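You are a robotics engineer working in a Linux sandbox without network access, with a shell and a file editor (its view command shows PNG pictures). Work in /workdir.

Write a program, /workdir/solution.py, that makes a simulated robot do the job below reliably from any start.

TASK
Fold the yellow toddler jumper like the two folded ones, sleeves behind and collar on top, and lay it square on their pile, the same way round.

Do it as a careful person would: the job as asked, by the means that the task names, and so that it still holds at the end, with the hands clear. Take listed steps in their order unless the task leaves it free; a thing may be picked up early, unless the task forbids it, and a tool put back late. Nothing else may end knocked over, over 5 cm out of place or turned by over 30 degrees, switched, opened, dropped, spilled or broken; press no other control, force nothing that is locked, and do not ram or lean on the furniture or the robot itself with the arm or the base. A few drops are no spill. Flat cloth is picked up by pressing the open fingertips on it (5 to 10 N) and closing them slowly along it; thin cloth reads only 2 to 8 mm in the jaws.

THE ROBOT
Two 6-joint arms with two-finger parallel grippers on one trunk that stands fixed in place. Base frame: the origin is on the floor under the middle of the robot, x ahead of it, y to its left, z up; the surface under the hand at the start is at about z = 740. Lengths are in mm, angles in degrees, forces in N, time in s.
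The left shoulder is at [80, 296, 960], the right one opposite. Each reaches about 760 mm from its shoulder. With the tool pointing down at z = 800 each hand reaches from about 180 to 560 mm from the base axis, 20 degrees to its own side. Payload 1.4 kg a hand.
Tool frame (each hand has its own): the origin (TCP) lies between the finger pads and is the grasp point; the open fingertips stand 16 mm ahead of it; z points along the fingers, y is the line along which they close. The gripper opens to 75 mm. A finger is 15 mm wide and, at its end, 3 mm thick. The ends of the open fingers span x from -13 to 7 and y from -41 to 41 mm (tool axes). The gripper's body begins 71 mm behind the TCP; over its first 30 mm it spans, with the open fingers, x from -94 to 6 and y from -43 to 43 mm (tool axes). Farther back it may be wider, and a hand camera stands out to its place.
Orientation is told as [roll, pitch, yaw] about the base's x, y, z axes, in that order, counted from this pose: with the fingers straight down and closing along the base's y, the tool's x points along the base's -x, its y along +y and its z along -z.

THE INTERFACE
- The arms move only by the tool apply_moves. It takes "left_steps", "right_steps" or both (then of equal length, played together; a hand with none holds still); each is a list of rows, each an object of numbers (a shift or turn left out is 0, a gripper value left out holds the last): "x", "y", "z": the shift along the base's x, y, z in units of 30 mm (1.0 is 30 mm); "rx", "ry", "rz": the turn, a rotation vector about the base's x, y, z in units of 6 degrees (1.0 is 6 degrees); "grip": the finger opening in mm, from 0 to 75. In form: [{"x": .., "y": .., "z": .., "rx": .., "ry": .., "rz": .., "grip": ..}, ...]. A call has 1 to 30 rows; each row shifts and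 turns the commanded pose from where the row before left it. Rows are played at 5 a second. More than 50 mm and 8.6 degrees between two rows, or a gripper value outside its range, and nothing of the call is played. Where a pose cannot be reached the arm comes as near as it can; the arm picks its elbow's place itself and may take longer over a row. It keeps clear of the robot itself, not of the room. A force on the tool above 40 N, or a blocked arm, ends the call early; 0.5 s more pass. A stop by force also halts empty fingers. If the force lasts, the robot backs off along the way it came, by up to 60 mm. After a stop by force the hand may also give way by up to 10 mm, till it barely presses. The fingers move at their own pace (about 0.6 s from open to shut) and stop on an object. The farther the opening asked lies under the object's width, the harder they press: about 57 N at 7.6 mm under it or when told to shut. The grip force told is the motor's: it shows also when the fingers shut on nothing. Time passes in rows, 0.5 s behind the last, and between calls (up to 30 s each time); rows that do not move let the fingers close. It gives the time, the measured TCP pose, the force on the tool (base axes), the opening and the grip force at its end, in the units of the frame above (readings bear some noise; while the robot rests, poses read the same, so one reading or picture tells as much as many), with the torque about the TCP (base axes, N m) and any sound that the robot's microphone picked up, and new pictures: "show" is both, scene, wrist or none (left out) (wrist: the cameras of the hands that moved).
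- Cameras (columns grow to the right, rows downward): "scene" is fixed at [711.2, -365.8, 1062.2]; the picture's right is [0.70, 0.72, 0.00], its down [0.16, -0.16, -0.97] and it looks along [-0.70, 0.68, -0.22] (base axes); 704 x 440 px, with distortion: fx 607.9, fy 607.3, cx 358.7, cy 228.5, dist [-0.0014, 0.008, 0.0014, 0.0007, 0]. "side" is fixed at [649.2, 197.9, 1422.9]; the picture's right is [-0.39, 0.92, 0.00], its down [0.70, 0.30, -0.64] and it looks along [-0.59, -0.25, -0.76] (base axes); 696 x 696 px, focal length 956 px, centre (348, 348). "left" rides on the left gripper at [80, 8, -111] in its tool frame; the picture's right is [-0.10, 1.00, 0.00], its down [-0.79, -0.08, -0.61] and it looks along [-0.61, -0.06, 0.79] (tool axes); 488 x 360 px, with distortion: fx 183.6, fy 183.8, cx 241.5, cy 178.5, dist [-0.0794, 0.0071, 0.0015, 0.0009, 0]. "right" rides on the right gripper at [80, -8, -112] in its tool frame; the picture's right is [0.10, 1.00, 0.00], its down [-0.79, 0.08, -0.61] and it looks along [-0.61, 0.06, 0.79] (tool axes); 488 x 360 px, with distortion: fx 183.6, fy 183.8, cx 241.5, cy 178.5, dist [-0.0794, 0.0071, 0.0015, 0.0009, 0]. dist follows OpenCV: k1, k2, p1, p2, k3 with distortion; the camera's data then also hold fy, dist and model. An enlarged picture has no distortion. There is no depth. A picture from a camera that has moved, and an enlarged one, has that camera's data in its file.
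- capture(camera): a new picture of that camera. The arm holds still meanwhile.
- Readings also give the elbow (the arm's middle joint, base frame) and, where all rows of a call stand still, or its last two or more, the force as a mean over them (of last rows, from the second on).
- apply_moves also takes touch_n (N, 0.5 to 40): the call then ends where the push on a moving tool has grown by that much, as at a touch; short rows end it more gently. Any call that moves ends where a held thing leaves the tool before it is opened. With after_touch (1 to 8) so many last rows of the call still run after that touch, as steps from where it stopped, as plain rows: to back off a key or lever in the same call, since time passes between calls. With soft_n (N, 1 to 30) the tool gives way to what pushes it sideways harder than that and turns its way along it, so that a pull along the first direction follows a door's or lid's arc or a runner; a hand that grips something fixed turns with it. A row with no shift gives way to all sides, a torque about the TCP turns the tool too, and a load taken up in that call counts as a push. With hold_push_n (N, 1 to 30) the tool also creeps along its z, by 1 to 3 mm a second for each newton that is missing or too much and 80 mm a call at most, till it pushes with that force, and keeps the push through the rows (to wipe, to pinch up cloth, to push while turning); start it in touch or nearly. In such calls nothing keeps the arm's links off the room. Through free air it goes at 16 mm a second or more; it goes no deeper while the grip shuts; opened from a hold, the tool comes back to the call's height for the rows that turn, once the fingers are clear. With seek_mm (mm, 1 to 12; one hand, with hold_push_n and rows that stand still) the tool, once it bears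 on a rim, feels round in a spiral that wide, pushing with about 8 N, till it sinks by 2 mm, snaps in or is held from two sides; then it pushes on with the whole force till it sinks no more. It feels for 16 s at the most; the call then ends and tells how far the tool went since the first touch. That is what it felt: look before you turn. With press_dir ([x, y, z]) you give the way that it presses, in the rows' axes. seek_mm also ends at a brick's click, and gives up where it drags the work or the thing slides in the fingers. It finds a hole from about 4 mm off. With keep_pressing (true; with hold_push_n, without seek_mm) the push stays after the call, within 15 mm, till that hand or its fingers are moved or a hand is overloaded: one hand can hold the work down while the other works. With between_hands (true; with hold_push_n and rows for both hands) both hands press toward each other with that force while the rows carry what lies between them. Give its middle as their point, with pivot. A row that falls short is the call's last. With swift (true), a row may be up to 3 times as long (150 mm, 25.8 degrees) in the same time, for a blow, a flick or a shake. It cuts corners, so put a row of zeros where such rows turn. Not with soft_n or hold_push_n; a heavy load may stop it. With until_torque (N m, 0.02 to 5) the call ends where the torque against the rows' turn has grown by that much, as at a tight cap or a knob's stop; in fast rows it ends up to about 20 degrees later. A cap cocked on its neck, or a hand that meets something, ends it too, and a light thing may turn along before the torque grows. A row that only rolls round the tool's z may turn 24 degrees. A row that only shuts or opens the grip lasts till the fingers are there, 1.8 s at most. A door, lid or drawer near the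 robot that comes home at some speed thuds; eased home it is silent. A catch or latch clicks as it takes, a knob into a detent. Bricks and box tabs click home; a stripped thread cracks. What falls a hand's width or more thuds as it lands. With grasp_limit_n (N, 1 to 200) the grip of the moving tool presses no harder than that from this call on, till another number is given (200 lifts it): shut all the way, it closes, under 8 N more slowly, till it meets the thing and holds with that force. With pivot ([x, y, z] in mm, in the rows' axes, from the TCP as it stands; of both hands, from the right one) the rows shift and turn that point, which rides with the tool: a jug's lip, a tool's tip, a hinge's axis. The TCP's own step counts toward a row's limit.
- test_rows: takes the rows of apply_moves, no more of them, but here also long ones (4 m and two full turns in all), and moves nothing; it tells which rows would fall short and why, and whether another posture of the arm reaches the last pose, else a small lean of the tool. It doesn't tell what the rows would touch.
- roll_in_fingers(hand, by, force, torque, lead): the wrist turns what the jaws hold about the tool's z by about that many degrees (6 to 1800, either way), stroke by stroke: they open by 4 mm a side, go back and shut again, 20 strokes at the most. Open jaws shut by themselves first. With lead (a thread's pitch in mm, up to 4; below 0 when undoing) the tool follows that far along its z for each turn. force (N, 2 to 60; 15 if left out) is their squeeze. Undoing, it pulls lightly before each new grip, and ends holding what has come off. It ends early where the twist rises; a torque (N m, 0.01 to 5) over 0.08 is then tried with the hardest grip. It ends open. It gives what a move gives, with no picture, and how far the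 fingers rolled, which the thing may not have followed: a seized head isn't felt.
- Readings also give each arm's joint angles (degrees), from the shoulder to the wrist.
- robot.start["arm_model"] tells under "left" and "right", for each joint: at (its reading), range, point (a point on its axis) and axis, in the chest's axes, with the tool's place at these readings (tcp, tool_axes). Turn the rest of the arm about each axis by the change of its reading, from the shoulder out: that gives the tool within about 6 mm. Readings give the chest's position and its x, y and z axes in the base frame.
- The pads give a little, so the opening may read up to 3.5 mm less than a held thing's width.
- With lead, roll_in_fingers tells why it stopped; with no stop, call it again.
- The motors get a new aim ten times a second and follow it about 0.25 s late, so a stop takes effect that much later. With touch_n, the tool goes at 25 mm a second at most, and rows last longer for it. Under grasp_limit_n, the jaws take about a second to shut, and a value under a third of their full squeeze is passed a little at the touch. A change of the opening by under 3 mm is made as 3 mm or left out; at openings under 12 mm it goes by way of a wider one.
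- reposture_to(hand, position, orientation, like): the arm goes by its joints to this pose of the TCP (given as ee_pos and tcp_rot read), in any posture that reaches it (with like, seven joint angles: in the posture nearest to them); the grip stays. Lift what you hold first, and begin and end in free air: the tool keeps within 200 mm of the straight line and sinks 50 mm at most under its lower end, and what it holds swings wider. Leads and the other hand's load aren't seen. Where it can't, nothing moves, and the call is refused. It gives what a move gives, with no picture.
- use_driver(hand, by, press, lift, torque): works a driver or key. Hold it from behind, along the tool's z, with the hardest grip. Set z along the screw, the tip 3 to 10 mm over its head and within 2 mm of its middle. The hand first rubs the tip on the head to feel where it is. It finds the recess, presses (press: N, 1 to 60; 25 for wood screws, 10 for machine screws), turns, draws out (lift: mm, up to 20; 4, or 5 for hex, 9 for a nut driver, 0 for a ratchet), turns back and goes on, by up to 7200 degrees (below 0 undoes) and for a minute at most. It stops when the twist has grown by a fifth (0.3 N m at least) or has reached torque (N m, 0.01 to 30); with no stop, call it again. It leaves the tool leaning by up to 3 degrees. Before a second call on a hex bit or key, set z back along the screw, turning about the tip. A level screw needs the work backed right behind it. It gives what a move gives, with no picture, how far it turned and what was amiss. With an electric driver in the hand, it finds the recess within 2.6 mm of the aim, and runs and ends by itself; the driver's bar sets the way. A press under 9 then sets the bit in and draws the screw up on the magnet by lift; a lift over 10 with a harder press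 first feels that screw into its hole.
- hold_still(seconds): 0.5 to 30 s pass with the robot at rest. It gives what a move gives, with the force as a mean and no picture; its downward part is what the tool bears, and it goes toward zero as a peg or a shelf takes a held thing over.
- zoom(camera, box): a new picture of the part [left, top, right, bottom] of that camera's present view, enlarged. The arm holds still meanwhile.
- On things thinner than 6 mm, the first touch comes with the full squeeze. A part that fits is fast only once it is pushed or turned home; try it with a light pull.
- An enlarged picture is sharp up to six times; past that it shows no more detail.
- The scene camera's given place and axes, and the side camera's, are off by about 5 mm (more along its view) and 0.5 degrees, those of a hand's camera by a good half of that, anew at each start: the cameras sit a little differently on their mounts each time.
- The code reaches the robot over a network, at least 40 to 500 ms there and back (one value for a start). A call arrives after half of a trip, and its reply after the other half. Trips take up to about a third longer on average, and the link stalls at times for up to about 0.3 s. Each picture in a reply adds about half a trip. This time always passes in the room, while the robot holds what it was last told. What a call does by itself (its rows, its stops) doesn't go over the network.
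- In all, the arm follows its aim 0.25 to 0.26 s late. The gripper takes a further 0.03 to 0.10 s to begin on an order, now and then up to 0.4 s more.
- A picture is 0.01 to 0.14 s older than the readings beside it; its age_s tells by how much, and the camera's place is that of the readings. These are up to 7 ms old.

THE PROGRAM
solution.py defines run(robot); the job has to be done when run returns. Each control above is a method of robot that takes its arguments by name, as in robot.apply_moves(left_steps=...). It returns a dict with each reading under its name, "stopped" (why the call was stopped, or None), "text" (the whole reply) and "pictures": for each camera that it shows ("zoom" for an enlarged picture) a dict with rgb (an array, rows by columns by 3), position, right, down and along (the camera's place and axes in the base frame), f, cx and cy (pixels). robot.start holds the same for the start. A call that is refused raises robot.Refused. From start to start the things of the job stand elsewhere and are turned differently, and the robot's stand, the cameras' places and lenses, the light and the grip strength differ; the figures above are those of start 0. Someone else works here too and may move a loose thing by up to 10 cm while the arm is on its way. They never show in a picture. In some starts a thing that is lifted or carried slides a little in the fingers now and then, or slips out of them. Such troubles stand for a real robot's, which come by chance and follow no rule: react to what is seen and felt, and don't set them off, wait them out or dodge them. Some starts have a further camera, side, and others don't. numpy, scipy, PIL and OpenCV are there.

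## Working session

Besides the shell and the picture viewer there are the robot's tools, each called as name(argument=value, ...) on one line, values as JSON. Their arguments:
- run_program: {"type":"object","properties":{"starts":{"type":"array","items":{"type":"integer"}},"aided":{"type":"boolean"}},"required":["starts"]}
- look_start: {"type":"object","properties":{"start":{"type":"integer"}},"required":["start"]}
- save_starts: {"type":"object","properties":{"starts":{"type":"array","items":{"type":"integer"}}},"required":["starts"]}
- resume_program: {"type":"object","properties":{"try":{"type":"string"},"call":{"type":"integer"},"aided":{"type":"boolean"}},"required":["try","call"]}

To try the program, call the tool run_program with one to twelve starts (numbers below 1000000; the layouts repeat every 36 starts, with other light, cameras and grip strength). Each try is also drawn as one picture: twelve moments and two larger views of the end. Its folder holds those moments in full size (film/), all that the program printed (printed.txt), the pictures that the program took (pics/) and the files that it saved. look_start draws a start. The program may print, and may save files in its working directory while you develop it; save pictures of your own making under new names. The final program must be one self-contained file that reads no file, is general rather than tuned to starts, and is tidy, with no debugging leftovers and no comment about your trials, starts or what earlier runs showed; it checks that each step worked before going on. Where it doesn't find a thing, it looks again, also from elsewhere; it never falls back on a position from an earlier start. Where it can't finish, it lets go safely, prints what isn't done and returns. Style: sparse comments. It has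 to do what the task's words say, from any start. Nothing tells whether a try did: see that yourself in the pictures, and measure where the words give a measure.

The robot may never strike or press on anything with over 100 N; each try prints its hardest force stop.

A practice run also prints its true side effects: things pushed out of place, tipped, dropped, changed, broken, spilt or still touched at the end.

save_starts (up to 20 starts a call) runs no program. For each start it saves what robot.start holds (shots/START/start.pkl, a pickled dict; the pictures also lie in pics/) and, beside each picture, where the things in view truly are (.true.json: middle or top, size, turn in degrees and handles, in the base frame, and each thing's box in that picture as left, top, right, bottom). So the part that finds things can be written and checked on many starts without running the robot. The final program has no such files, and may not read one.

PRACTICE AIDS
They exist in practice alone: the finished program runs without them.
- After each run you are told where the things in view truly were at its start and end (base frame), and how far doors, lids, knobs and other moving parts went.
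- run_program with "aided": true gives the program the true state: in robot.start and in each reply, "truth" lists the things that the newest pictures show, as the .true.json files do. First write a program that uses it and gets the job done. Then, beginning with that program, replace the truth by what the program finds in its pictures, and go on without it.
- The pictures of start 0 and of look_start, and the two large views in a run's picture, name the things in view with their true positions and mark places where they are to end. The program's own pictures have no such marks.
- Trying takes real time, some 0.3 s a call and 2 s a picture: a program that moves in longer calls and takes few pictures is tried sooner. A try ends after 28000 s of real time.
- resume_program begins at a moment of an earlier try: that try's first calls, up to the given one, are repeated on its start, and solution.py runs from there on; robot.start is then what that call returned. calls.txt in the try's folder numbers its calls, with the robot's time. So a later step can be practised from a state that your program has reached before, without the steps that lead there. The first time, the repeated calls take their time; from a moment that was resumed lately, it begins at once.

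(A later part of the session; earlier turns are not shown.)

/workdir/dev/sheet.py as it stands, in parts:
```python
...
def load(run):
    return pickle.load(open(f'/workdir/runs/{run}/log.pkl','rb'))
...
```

```bash
cd /workdir/dev && python3 - <<'E'
from sheet import load
for s in range(12,24):
    st,log=load(f'025_start{s}'); out=[]; prev=None
    for t,r,e in log:
        t=t.split('/')[0]
        o=' '.join('%s%.1f/%.0f'%(h[0],r[h+'_grip_width'],r[h+'_grasp_force']) for h in ('left','right') if 'left_grip_width' in r and 0.8<r[h+'_grip_width']<20)
        if o: out.append((t[:5]+' ' if t!=prev else '')+o); prev=t
    print(s,' | '.join(out)[:900])
E
```

```text
12 sleev l3.8/9 r3.0/56 | l3.8/9 r3.0/56 | l3.8/8 r3.0/56 | turn_ l2.5/56 r4.4/7 | l2.5/56 r4.2/6 | l2.4/56 r2.4/56 | l2.5/56 r2.3/57 | l2.4/56 r2.2/56 | set_d l2.4/56 r2.2/56 | sides l2.5/55 | l2.4/56 | l2.4/56 | l2.4/56 | l2.3/56 | l2.3/56 | r2.8/56 | r2.8/56 | r2.8/56 | r2.8/56 | r2.8/56 | r2.6/56 | fold_ l4.7/10 r5.2/13 | l4.6/10 r4.6/9 | l4.6/9 r4.6/10
13 sleev l3.6/17 r3.7/8 | l3.6/16 r3.6/8 | l3.6/17 r3.6/8 | turn_ l2.2/57 r2.0/57 | l2.2/57 r2.0/56 | l2.2/57 r2.0/57 | l2.2/57 r2.0/57 | l2.2/57 r2.0/57 | l2.2/57 r2.0/58 | sides l3.1/15 | l3.0/14 | l3.0/14 | l2.9/15 | l2.9/14 | l2.9/14 | r3.5/19 | r3.5/18 | r3.5/19 | r3.5/18 | r3.5/19 | r3.5/19 | l3.2/18 | l3.2/18 | l3.1/17 | fold_ r4.4/14 | r4.1/13 | r4.1/57 | r4.1/57 | r4.2/57 | r4.1/57 | r4.4/18 | r4.2/18 | r4.4/57 | r4.3/57 | l3.6/18 r6.0/23 | l3.4/16 r4.8/57 | l3.4/16 r4.8/57 | lay_o r3.9/14 | r3.6/13 | r3.6/14 | r3.6/13 | r3.6/13
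14 sleev l2.7/56 r3.8/9 | l2.7/56 r3.8/9 | l2.7/56 r3.8/9 | turn_ l3.4/7 r3.0/13 | l3.4/5 r3.0/13 | l3.4/6 r3.0/12 | l3.4/6 r3.0/13 | l3.4/5 r3.0/12 | l3.4/6 r3.0/13 | sides l4.2/12 | l4.2/13 | l4.2/11 | l4.2/12 | l4.2/13 | l4.2/13 | r4.2/9 | r3.8/9 | r3.8/8 | r3.8/9 | r3.8/9 | r3.8/9 | r2.7/14 | r2.7/14 | r2.7/14 | fold_ l2.7/8 r1.5/56 | l2.3/7 r1.5/56 | l2.3/7 r1.5/56
15 sleev l2.7/54 r2.7/54 | l2.7/54 r2.7/54 | l2.7/54 r2.7/54 | turn_ l2.1/54 r2.7/12 | l2.1/54 r2.4/10 | l2.1/54 r2.4/10 | l2.1/54 r2.4/11 | l2.1/54 r2.4/11 | l2.1/54 r2.4/10 | sides l3.9/15 | l3.6/14 | l3.6/15 | l3.6/14 | l3.6/14 | l3.6/14 | r3.3/17 | r3.3/16 | r3.3/16 | r3.3/16 | r3.3/16 | r3.3/16 | fold_ l3.0/13 r1.8/29 | l2.7/11 r1.8/29 | l2.7/10 r1.8/29 | lay_o r8.7/54 | r8.1/53 | r8.1/51 | r8.1/52 | r8.1/52
16 sleev l3.5/8 r3.8/12 | l3.5/7 r3.8/12 | l3.5/8 r3.8/12 | turn_ l2.1/55 r2.1/54 | l2.1/55 r2.1/55 | l2.1/55 r2.1/55 | l2.1/55 r2.1/55 | l2.1/55 r2.1/55 | l2.1/55 r2.1/55 | sides l1.4/55 | l1.4/55 | l1.4/55 | l1.4/55 | l1.4/55 | l1.4/55 | r3.5/6 | r3.1/6 | r3.1/6 | r3.1/6 | r3.1/6 | r3.1/5 | l1.0/55 | l1.0/55 | l1.0/55 | fold_ l1.0/3 r3.5/11 | r3.1/9 | l2.1/55 r3.1/55 | l2.1/55 r3.1/55 | l2.1/55 r3.1/55 | lay_o r7.0/31 | r6.6/28 | r6.6/28 | r6.6/28 | r6.6/28
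17 sleev l3.6/8 r4.0/7 | l3.6/7 r4.0/7 | l3.6/8 r4.0/7 | turn_ l3.3/7 r4.6/12 | l2.3/57 r4.6/12 | l2.0/57 r4.0/10 | l2.0/57 r4.0/9 | l2.0/57 r3.6/8 | l2.0/57 r3.6/8 | sides l4.0/12 | l3.6/12 | l3.6/11 | l3.6/12 | l3.6/11 | l3.6/11 | r3.6/7 | r3.3/6 | r3.3/6 | r3.3/7 | r3.3/6 | r3.3/6 | l4.0/10 | l4.0/10 | l4.0/9 | r4.0/8 | r4.0/8 | r4.0/8 | fold_ l1.0/58 r4.6/10 | l1.0/57 r4.6/10 | l1.0/57 r4.6/10
18 sleev l3.8/6 r4.0/8 | l3.8/6 r3.9/8 | l3.8/5 r3.9/8 | turn_ l2.2/54 r3.9/7 | l2.2/54 r3.8/7 | l2.2/54 r3.8/6 | l2.2/54 r3.6/5 | l2.2/54 r2.5/54 | l2.2/54 r2.5/54 | sides l4.3/9 | l4.0/8 | l4.0/8 | l4.0/8 | l4.0/8 | l4.0/8
19 sleev l3.8/8 r3.8/8 | l3.5/8 r3.8/8 | l3.5/7 r3.8/8 | turn_ l2.2/53 r2.2/53 | l2.2/53 r1.9/53 | l2.2/53 r1.9/53 | l2.2/54 r1.9/53 | l2.2/53 r1.9/53 | l2.2/53 r1.9/53 | sides l3.8/8 | l3.5/7 | l3.5/7 | l3.5/7 | l3.5/7 | l3.5/8 | r2.6/53 | r2.6/53 | r2.6/53 | r2.6/53 | r2.6/53 | r2.6/53 | l3.5/14 | l3.5/12 | l3.5/13 | fold_ r1.9/53 | r1.9/54 | l4.8/12 r4.2/8 | l3.8/7 r3.8/7 | l3.8/6 r3.8/7
20 sleev l3.6/17 r4.0/9 | l3.6/17 r3.6/9 | l3.6/16 r3.6/9 | turn_ l2.4/12 r3.2/6 | l2.4/11 r2.0/55 | l2.4/12 r2.0/55 | l2.4/12 r2.0/55 | l2.4/12 r2.0/54 | l2.4/12 r2.0/55 | sides l4.0/17 | l4.0/17 | l4.0/17 | l4.0/17 | l4.0/17 | l4.0/17 | r3.6/8 | r3.2/8 | r3.2/7 | r3.2/7 | r3.2/8 | r3.2/8 | r4.8/6 | r2.4/55 | r2.4/55 | fold_ l3.2/7 r2.8/14 | l2.8/6 r2.4/13 | l2.8/7 r2.4/14 | lay_o r8.4/25 | r7.6/21 | r7.2/20 | r7.2/20 | r7.6/20 | r17.2/0
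21 sleev l3.9/6 r3.5/17 | l3.9/6 r3.5/16 | l3.9/6 r3.5/16 | turn_ l2.8/10 r2.1/52 | l2.5/10 r2.1/52 | l2.5/10 r2.1/52 | l2.5/10 r2.1/52 | l2.5/10 r2.1/52 | l2.5/10 r2.1/52 | sides l3.7/15 | l3.7/14 | l3.7/14 | l3.7/14 | l3.7/14 | l3.7/14 | r4.4/18 | r4.1/18 | r4.1/17 | r4.1/18 | r4.1/17 | r3.9/17 | l4.8/12 | l4.6/11 | l4.4/10 | r3.5/14 | r3.5/14 | r3.2/14 | fold_ l1.4/4 r2.8/10 | r2.3/8 | l4.4/8 r5.1/6 | l2.5/52 r2.5/52 | l2.5/52 r2.5/52 | lay_o r6.4/27 | r5.3/52 | r5.3/52 | r5.3/52 | r5.3/52
22 sleev l3.4/15 r3.4/11 | l3.4/15 r3.4/10 | l3.4/15 r3.4/10 | turn_ l2.6/11 r2.6/12 | l2.6/11 r2.6/10 | l2.6/10 r2.6/11 | l2.6/11 r2.6/11 | l2.6/11 r2.6/11 | l2.6/11 r2.6/11 | sides l2.6/10 | l2.6/10 | l2.6/10 | l2.6/10 | l2.6/10 | l2.6/9 | r3.6/15 | r3.4/15 | r3.4/14 | r3.4/15 | r3.4/14 | r3.4/14 | l3.9/10 | l3.6/10 | l3.6/9 | r2.6/10 | r2.6/10 | r2.6/9 | fold_ r3.1/9 | r2.6/8 | l3.1/6 r4.4/12 | l1.8/51 r3.9/10 | l1.8/51 r3.9/10
23 sleev l3.4/16 r3.8/17 | l3.4/15 r3.6/16 | l3.4/15 r3.6/17 | turn_ l2.5/11 r2.5/11 | l2.5/10 r2.5/10 | l2.5/11 r2.5/10 | l2.5/10 r2.5/10 | l2.5/11 r2.5/10 | l2.5/10 r2.5/10 | sides l3.8/16 | l3.6/16 | l3.6/16 | l3.6/15 | l3.6/15 | l3.6/15 | r3.6/6 | r3.6/6 | r3.6/6 | r3.6/6 | r3.6/5 | r3.6/6 | fold_ l2.5/6 r3.6/14 | l1.9/57 r3.4/14 | l1.9/57 r3.4/13 | lay_o r7.3/32 | r6.9/30 | r6.9/30 | r6.9/30 | r6.9/29
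```

```bash
cd /workdir/runs && grep -A40 "NOTE strip" 025_start13/log.txt | cut -c1-150 | head -60; grep -B1 -A3 "lay_on_pile apply" 025_start21/log.txt | cut -c1-150 | head -40; sed -n 60,75p 025_start13/calls.txt | cut -c1-400
```

```text
NOTE strip middle [421.   4.] yaw 11.2 size 358 x 187 out 8 first 20 hem 357
#71 fold_in_half apply_moves t=148.6 real 832 
    l 8 tip [290.5  85.  861.5] [1.8, -26.8, -61.2] err [ 2.6  1.1 -0. ] F [0.9, -1.6, -0.3] w 36.0 0.0
    r 8 tip [ 326.4 -131.4  858.1] [2.5, -25.2, 75.5] err [ 1.2 -1.7 -1.8] F [1.8, -0.2, -0.7] w 36.0 0.0
#72 fold_in_half/take/unmoved/look apply_moves t=149.8 real 834 
    l 3 tip [257.   36.3 813.7] [3.0, -34.9, -79.9] err [ 1.9 -0.5 -0.4] F [1.6, 0.5, -0.4] w 36.0 0.1
    r 3 tip [282.5 -99.  812.7] [2.3, -33.5, 93.5] err [ 4.  -0.5  1.3] F [0.1, -0.7, 0.1] w 36.0 0.0
NOTE moved? 16 [1.3 4.1 6.5]
#73 fold_in_half/take/pinch apply_moves t=150.9 real 837 
    l 1 tip [258.8  34.9 773.4] [3.0, -35.0, -80.2] err [ 3.9 -2.1 -1.4] F [-0.8, -0.7, 0.4] w 36.0 0.1
    r 1 tip [279.3 -98.6 772.2] [2.3, -33.5, 93.8] err [ 0.9 -0.1  0.4] F [0.0, 0.6, 0.0] w 36.0 0.1
#74 fold_in_half/take/pinch apply_moves t=152.8 real 851 
    l 6 tip [256.8  34.3 753.3] [3.3, -35.5, -80.8] err [ 19.1 -27.2  21.3] F [-1.7, 1.6, 13.4] w 35.9 0.0
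    r 6 tip [282.4 -99.3 748.3] [1.5, -33.3, 94.5] err [17.1 15.3 13.9] F [0.5, -0.6, 9.9] w 35.9 0.0
#75 fold_in_half/take/pinch apply_moves t=155.2 real 872 
    l 9 tip [264.1  33.8 754.2] [4.7, -36.0, -81.2] err [ 25.5 -27.9  22.2] F [0.4, 0.7, 10.1] w 0.0 43.4
    r 9 tip [287.5 -96.6 748.4] [0.0, -33.7, 95.5] err [23.1 18.2 14. ] F [0.3, 0.6, 9.2] w 4.4 14.5
#76 fold_in_half/take/pinch apply_moves t=156.7 real 886 
    l 4 tip [257.4  39.  764.7] [3.4, -35.0, -80.5] err [ 2.4  2.  -2.6] F [-0.7, 0.6, -0.7] w 0.0 43.5
    r 4 tip [280.3 -98.7 762.3] [2.1, -33.9, 94.3] err [ 1.9 -0.1 -2. ] F [0.4, 0.8, -0.4] w 4.1 12.7
NOTE pinch 0 [0.0, 4.1]
#77 fold_in_half/take/let_go apply_moves t=158.1 real 898 
    l 2 tip [256.3  39.2 764.8] [3.1, -34.9, -80.3] err [ 1.4  2.2 -2.5] F [0.9, 0.2, -0.4] w 36.0 0.0
    r 2 tip [ 278.9 -100.   762.6] [2.4, -33.8, 94.3] err [ 0.5 -1.4 -1.7] F [0.3, -0.4, -0.4] w 36.1 0.0
#78 fold_in_half/take/let_go apply_moves t=159.1 real 905 
    l 1 tip [252.5  39.  783.8] [2.7, -34.9, -80.2] err [-2.5  2.1 -3.1] F [1.4, 0.4, -0.2] w 36.0 0.1
    r 1 tip [ 277.3 -100.   783.2] [2.7, -33.7, 94.2] err [-1.1 -1.4 -0.9] F [0.1, 0.3, -0.5] w 36.1 0.0
#79 fold_in_half/take/pinch apply_moves t=159.9 real 908 
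    l 1 tip [253.9  36.9 774.9] [2.9, -35.2, -80.3] err [-1.1 -0.   0. ] F [-0.1, -0.2, -0.2] w 36.0 0.0
    r 1 tip [279.3 -99.9 773.3] [2.4, -33.8, 94.2] err [ 0.9 -1.3  1.5] F [-0.3, 1.2, 0.5] w 36.1 0.0
#80 fold_in_half/take/pinch apply_moves t=162.0 real 921 
    l 6 tip [256.1  34.9 753.9] [3.1, -35.4, -80.6] err [ 20.9 -30.2  24.2] F [-2.2, 1.1, 14.7] w 35.9 0.1
    r 6 tip [ 280.6 -101.3  747.9] [2.2, -33.2, 94.2] err [17.1 15.6 15.1] F [-1.9, -0.6, 9.1] w 36.0 0.0
#81 fold_in_half/take/pinch apply_moves t=164.4 real 947 
    l 9 tip [262.3  35.1 754.5] [4.3, -35.8, -80.7] err [ 26.2 -30.2  24.8] F [-0.6, 1.6, 12.2] w 0.0 43.6
    r 9 tip [287.8 -98.1 748. ] [0.0, -33.4, 95.4] err [25.4 19.  15.2] F [1.6, 0.3, 8.4] w 4.1 57.1
#82 fold_in_half/take/pinch apply_moves t=165.9 real 962 
    l 4 tip [254.5  40.7 764.2] [2.6, -34.4, -80.1] err [-0.5  3.7 -3.1] F [1.6, -0.9, -1.0] w 0.0 43.7
    r 4 tip [279.6 -98.6 763.6] [2.1, -33.8, 94.5] err [ 1.2  0.  -0.7] F [1.0, 0.3, -0.1] w 4.1 57.3
NOTE pinch 1 [0.0, 4.1]
#83 fold_in_half/take/let_go apply_moves t=167.2 real 976 
--
NOTE strip middle [394.  -8.] yaw 8.0 size 342 x 197 out 12 first 22 hem 342
#96 fold_in_half apply_moves t=189.1 real 1072 
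    l 8 tip [274.4  81.8 861.7] [2.0, -27.0, -64.2] err [0.3 1.8 0.3] F [1.8, -0.6, -0.5] w 36.0 0.1
    r 8 tip [ 299.7 -137.8  860.2] [2.0, -25.4, 72.8] err [ 0.3 -2.8  0.6] F [1.8, 1.0, 0.2] w 36.0 0.1
#97 fold_in_half/take/unmoved/look apply_moves t=190.3 real 1075 
    l 3 tip [238.7  34.9 815.8] [3.0, -34.9, -83.2] err [0.  0.1 1.8] F [-0.8, 0.0, -0.1] w 36.0 0.0
    r 3 tip [ 255.1 -102.1  813. ] [2.4, -33.4, 90.4] err [ 0.6 -0.7  1.7] F [-0.3, 0.2, 0.3] w 36.0 0.0
NOTE moved? 15 [2.8 3.1 7.3]
#98 fold_in_half/take/pinch apply_moves t=191.3 real 1077 
    l 1 tip [238.3  36.2 773.5] [2.8, -34.7, -83.0] err [-0.3  1.3 -1.3] F [-0.6, 0.1, -0.1] w 36.0 0.1
    r 1 tip [ 253.8 -103.5  773.1] [2.6, -33.5, 90.5] err [-0.6 -2.1  1.4] F [0.0, 0.8, 0.9] w 36.0 0.2
#99 fold_in_half/take/pinch apply_moves t=193.2 real 1093 
    l 6 tip [240.3  30.9 755.3] [3.5, -35.8, -84.3] err [ 17.7 -29.   22.8] F [-1.4, 0.8, 10.5] w 35.9 0.0
    r 6 tip [ 256.9 -102.4  748.6] [2.1, -33.4, 91.0] err [16.2 15.9 13.7] F [-2.8, -2.2, 11.6] w 35.8 0.1
#100 fold_in_half/take/pinch apply_moves t=195.6 real 1114 
    l 9 tip [247.7  29.9 755.7] [5.1, -36.2, -84.8] err [ 24.1 -30.1  23.2] F [0.1, 1.5, 11.5] w 0.0 44.5
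    r 9 tip [264.  -99.8 749.1] [0.3, -34.1, 91.9] err [24.3 18.7 14.2] F [0.8, 0.6, 8.0] w 4.4 18.5
#101 fold_in_half/take/pinch apply_moves t=197.1 real 1130 
NOTE packet middle [548.  36.] yaw 9.9 size 191 x 197 out 13
#100 lay_on_pile apply_moves t=206.4 real 1199 
    l 11 tip [336.7 282.6 907.6] [-0.4, -1.6, -12.1] err [-0.1  0.5 -0.6] F [0.6, -0.4, 0.2] w 49.9 0.1
    r 11 tip [456.1  65.4 851.9] [30.5, 28.8, -67.2] err [0.1 0.3 4.7] F [1.2, 0.0, 0.9] w 50.4 0.0
#101 lay_on_pile/unmoved/look apply_moves t=207.7 real 1202 
--
NOTE moved? 53 [ 2.9  6.7 52. ]
#102 lay_on_pile apply_moves t=210.4 real 1220 
    r 9 tip [451.6  63.6 745.8] [7.1, 30.5, -79.0] err [12.6 17.2 30. ] F [0.1, -0.5, 4.8] w 50.4 0.0
#103 lay_on_pile apply_moves t=213.1 real 1260 
    r 10 tip [471.2  66.4 749. ] [5.3, 30.7, -80.1] err [ 8.  16.  31.4] F [-1.7, -0.9, 6.6] w 6.4 27.3
NOTE clamp 6.4 [457.  57. 721.]
#104 lay_on_pile apply_moves t=216.5 real 1303 
    r 13 tip [526.1  73.5 957.9] [39.5, 23.2, -65.4] err [ -2.5  -3.2 -13.7] F [1.3, 0.4, -1.1] w 5.3 52.2
#105 lay_on_pile capture t=None real 1306 
#106 lay_on_pile capture t=None real 1310 
#107 lay_on_pile apply_moves t=221.1 real 1341 
    r 16 tip [ 517.1 -400.9  962.9] [41.2, 23.6, -73.1] err [-2.5  0.5 -4.9] F [-2.4, 0.7, -2.4] w 5.3 51.8
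#108 lay_on_pile capture t=None real 1344 
#109 lay_on_pile capture t=None real 1348 
#110 lay_on_pile apply_moves t=224.6 real 1372 
    r 11 tip [ 419.1 -401.6  883.6] [42.0, 24.4, -72.5] err [-0.8  0.4 -5.2] F [1.2, -0.3, -0.1] w 5.3 52.4
#111 lay_on_pile capture t=None real 1374 
#112 lay_on_pile capture t=None real 1379 
#113 lay_on_pile apply_moves t=228.2 real 1407 
    r 11 tip [ 329.8 -403.3  809.6] [34.7, 28.0, -74.3] err [ 5.3 -1.   3.4] F [0.6, -0.2, 1.0] w 5.3 51.7
#114 lay_on_pile capture t=None real 1412 
#115 lay_on_pile capture t=None real 1418 
#116 lay_on_pile apply_moves t=230.4 real 1437 
    r 4 tip [ 300.8 -403.1  820.6] [33.7, 28.7, -74.9] err [ 2.1 -0.4 -0.9] F [0.7, -0.9, 0.0] w 60.3 0.0
#117 lay_on_pile apply_moves t=231.9 real 1442 
    r 4 tip [ 299.7 -401.3  865.6] [33.7, 28.9, -75.0] err [ 0.8  1.5 -1.2] F [0.4, 0.7, 0.5] w 60.3 0.2
#118 lay_on_pile capture t=None real 1444 
#119 lay_on_pile capture t=None real 1445 
60 129.1 s apply_moves
61 130.1 s apply_moves
62 131.9 s apply_moves
63 134.4 s apply_moves
64 135.8 s apply_moves
65 137.7 s apply_moves
66 139.1 s apply_moves
67 141.3 s apply_moves
68 142.8 s apply_moves
69 144.4 s apply_moves
70 146.0 s apply_moves
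71 148.6 s apply_moves
72 149.8 s apply_moves
73 150.9 s apply_moves
74 152.8 s apply_moves
75 155.2 s apply_moves
```

```bash
cd /workdir && grep -l "test_rows" dev/*.py; grep -rh -i "short\b" runs/00*/printed.txt runs/00*/log.txt runs/01*/log.txt 2>/dev/null | cut -c1-260 | sort | uniq -c | sort -rn | head -12; grep -h -B3 "out of reach, appr" runs/025_start20/log.txt runs/018_start*/log.txt | cut -c1-200; python3 - <<'E'
import glob,json,collections
c=collections.Counter()
for i in range(36):
    p=None
    for f in glob.glob(f'/workdir/shots/{i}/pics/*.true.json'):
        for t in json.load(open(f))['things']:
            if t['name'].startswith('folded') and t['centre'][2]>770: p=t['centre'][:2]
    print(i,p,end='; ')
E
```

```text
dev/e3.py
dev/fake.py
      2     | right hand out of reach, approached as far as the arm can: row 14 (row 14: the arm would meet the other arm; short by 21.0 mm and 0.0 degrees)
      2     | right hand out of reach, approached as far as the arm can: row 1 (row 1: the arm would meet the robot's body; short by 13.0 mm and 1.0 degrees)
      2     | left hand out of reach, approached as far as the arm can: row 14 (row 14: the arm would meet the other arm; short by 7.0 mm and 0.0 degrees)
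      2     | left hand out of reach, approached as far as the arm can: row 14 (row 14: the arm would meet the other arm; short by 6.0 mm and 0.0 degrees)
      1 {'stopped': None, 'text': "right hand would fall short: row 24, 25, 26, 27, 28, 29, 30 (row 24: the arm would meet the robot's body; short by 13.0 mm and 0.0 degrees; no clear posture reaches the last pose from here)", 'right hand would fall short': "row 24, 2
      1 right hand out of reach, approached as far as the arm can: row 2 (row 2: joint 4 at its end (1 is at the shoulder); short by 17.0 mm and 1.0 degrees)
      1 left hand out of reach, approached as far as the arm can: row 2 (row 2: joint 4 at its end (1 is at the shoulder); short by 24.0 mm and 2.0 degrees)
      1 #8 open left hand out of reach, approached as far as the arm can: row 1 (row 1: the arm would meet the robot's body; short by 14.0 mm and 1.0 degrees)
      1 #8 open left hand out of reach, approached as far as the arm can: row 1 (row 1: the arm would meet the robot's body; short by 13.0 mm and 1.0 degrees)
      1 #7 lay left hand out of reach, approached as far as the arm can: row 25 (row 25: the arm would meet the robot's body; short by 8.0 mm and 0.0 degrees)
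      1 #7 lay left hand out of reach, approached as far as the arm can: row 25 (row 25: the arm would meet the robot's body; short by 6.0 mm and 0.0 degrees)
      1 #19 lay left hand out of reach, approached as far as the arm can: row 24 (row 24: the arm would meet the other arm; short by 14.0 mm and 2.0 degrees)
#101 lay_on_pile capture t=None real 1272 
#102 lay_on_pile apply_moves t=188.6 real 1291 
    r 4 tip [ 222.5 -409.1  807.3] [34.9, 25.3, -75.6] err [ 26.8   0.1 -11. ] F [2.1, -2.1, 0.5] w 17.2 0.0
    | right hand out of reach, approached as far as the arm can: row 1 (row 1: the arm would meet the robot's body; short by 7.0 mm and 0.0 degrees)
--
#98 lay_on_pile capture t=None real 1464 
#99 lay_on_pile apply_moves t=199.4 real 1519 
    r 19 tip [ 298.2 -465.3  815.4] [55.1, -4.7, -67.8] err [13.3 -2.4 13.9] F [0.7, -0.4, 0.9] w 6.6 33.5
    | right hand out of reach, approached as far as the arm can: row 19 (row 19: the arm would meet the robot's body; short by 14.0 mm and 1.0 degrees)
--
#87 lay_on_pile capture t=None real 1174 
#88 lay_on_pile apply_moves t=163.3 real 1271 
    r 19 tip [ 244.1 -463.   816.7] [57.8, 0.1, -70.6] err [ 7.5 -1.1 12.5] F [2.2, 0.7, 3.3] w 6.4 34.2
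    | right hand out of reach, approached as far as the arm can: row 19 (row 19: the arm would meet the robot's body; short by 3.0 mm and 0.0 degrees)
0 [302.0, -454.0]; 1 [352.0, -554.0]; 2 None; 3 [352.0, -604.0]; 4 None; 5 [302.0, -504.0]; 6 [402.0, -604.0]; 7 None; 8 [352.0, -504.0]; 9 [302.0, -604.0]; 10 [402.0, -554.0]; 11 [302.0, -454.0]; 12 None; 13 [352.0, -554.0]; 14 [302.0, -554.0]; 15 [402.0, -604.0]; 16 [352.0, -454.0]; 17 [352.0, -504.0]; 18 [302.0, -604.0]; 19 [402.0, -554.0]; 20 [302.0, -454.0]; 21 [402.0, -454.0]; 22 [352.0, -554.0]; 23 [302.0, -554.0]; 24 [352.0, -504.0]; 25 [302.0, -604.0]; 26 [402.0, -554.0]; 27 [302.0, -454.0]; 28 [402.0, -454.0]; 29 [352.0, -554.0]; 30 None; 31 [302.0, -454.0]; 32 [402.0, -454.0]; 33 None; 34 [302.0, -554.0]; 35 [302.0, -554.0]; 
```

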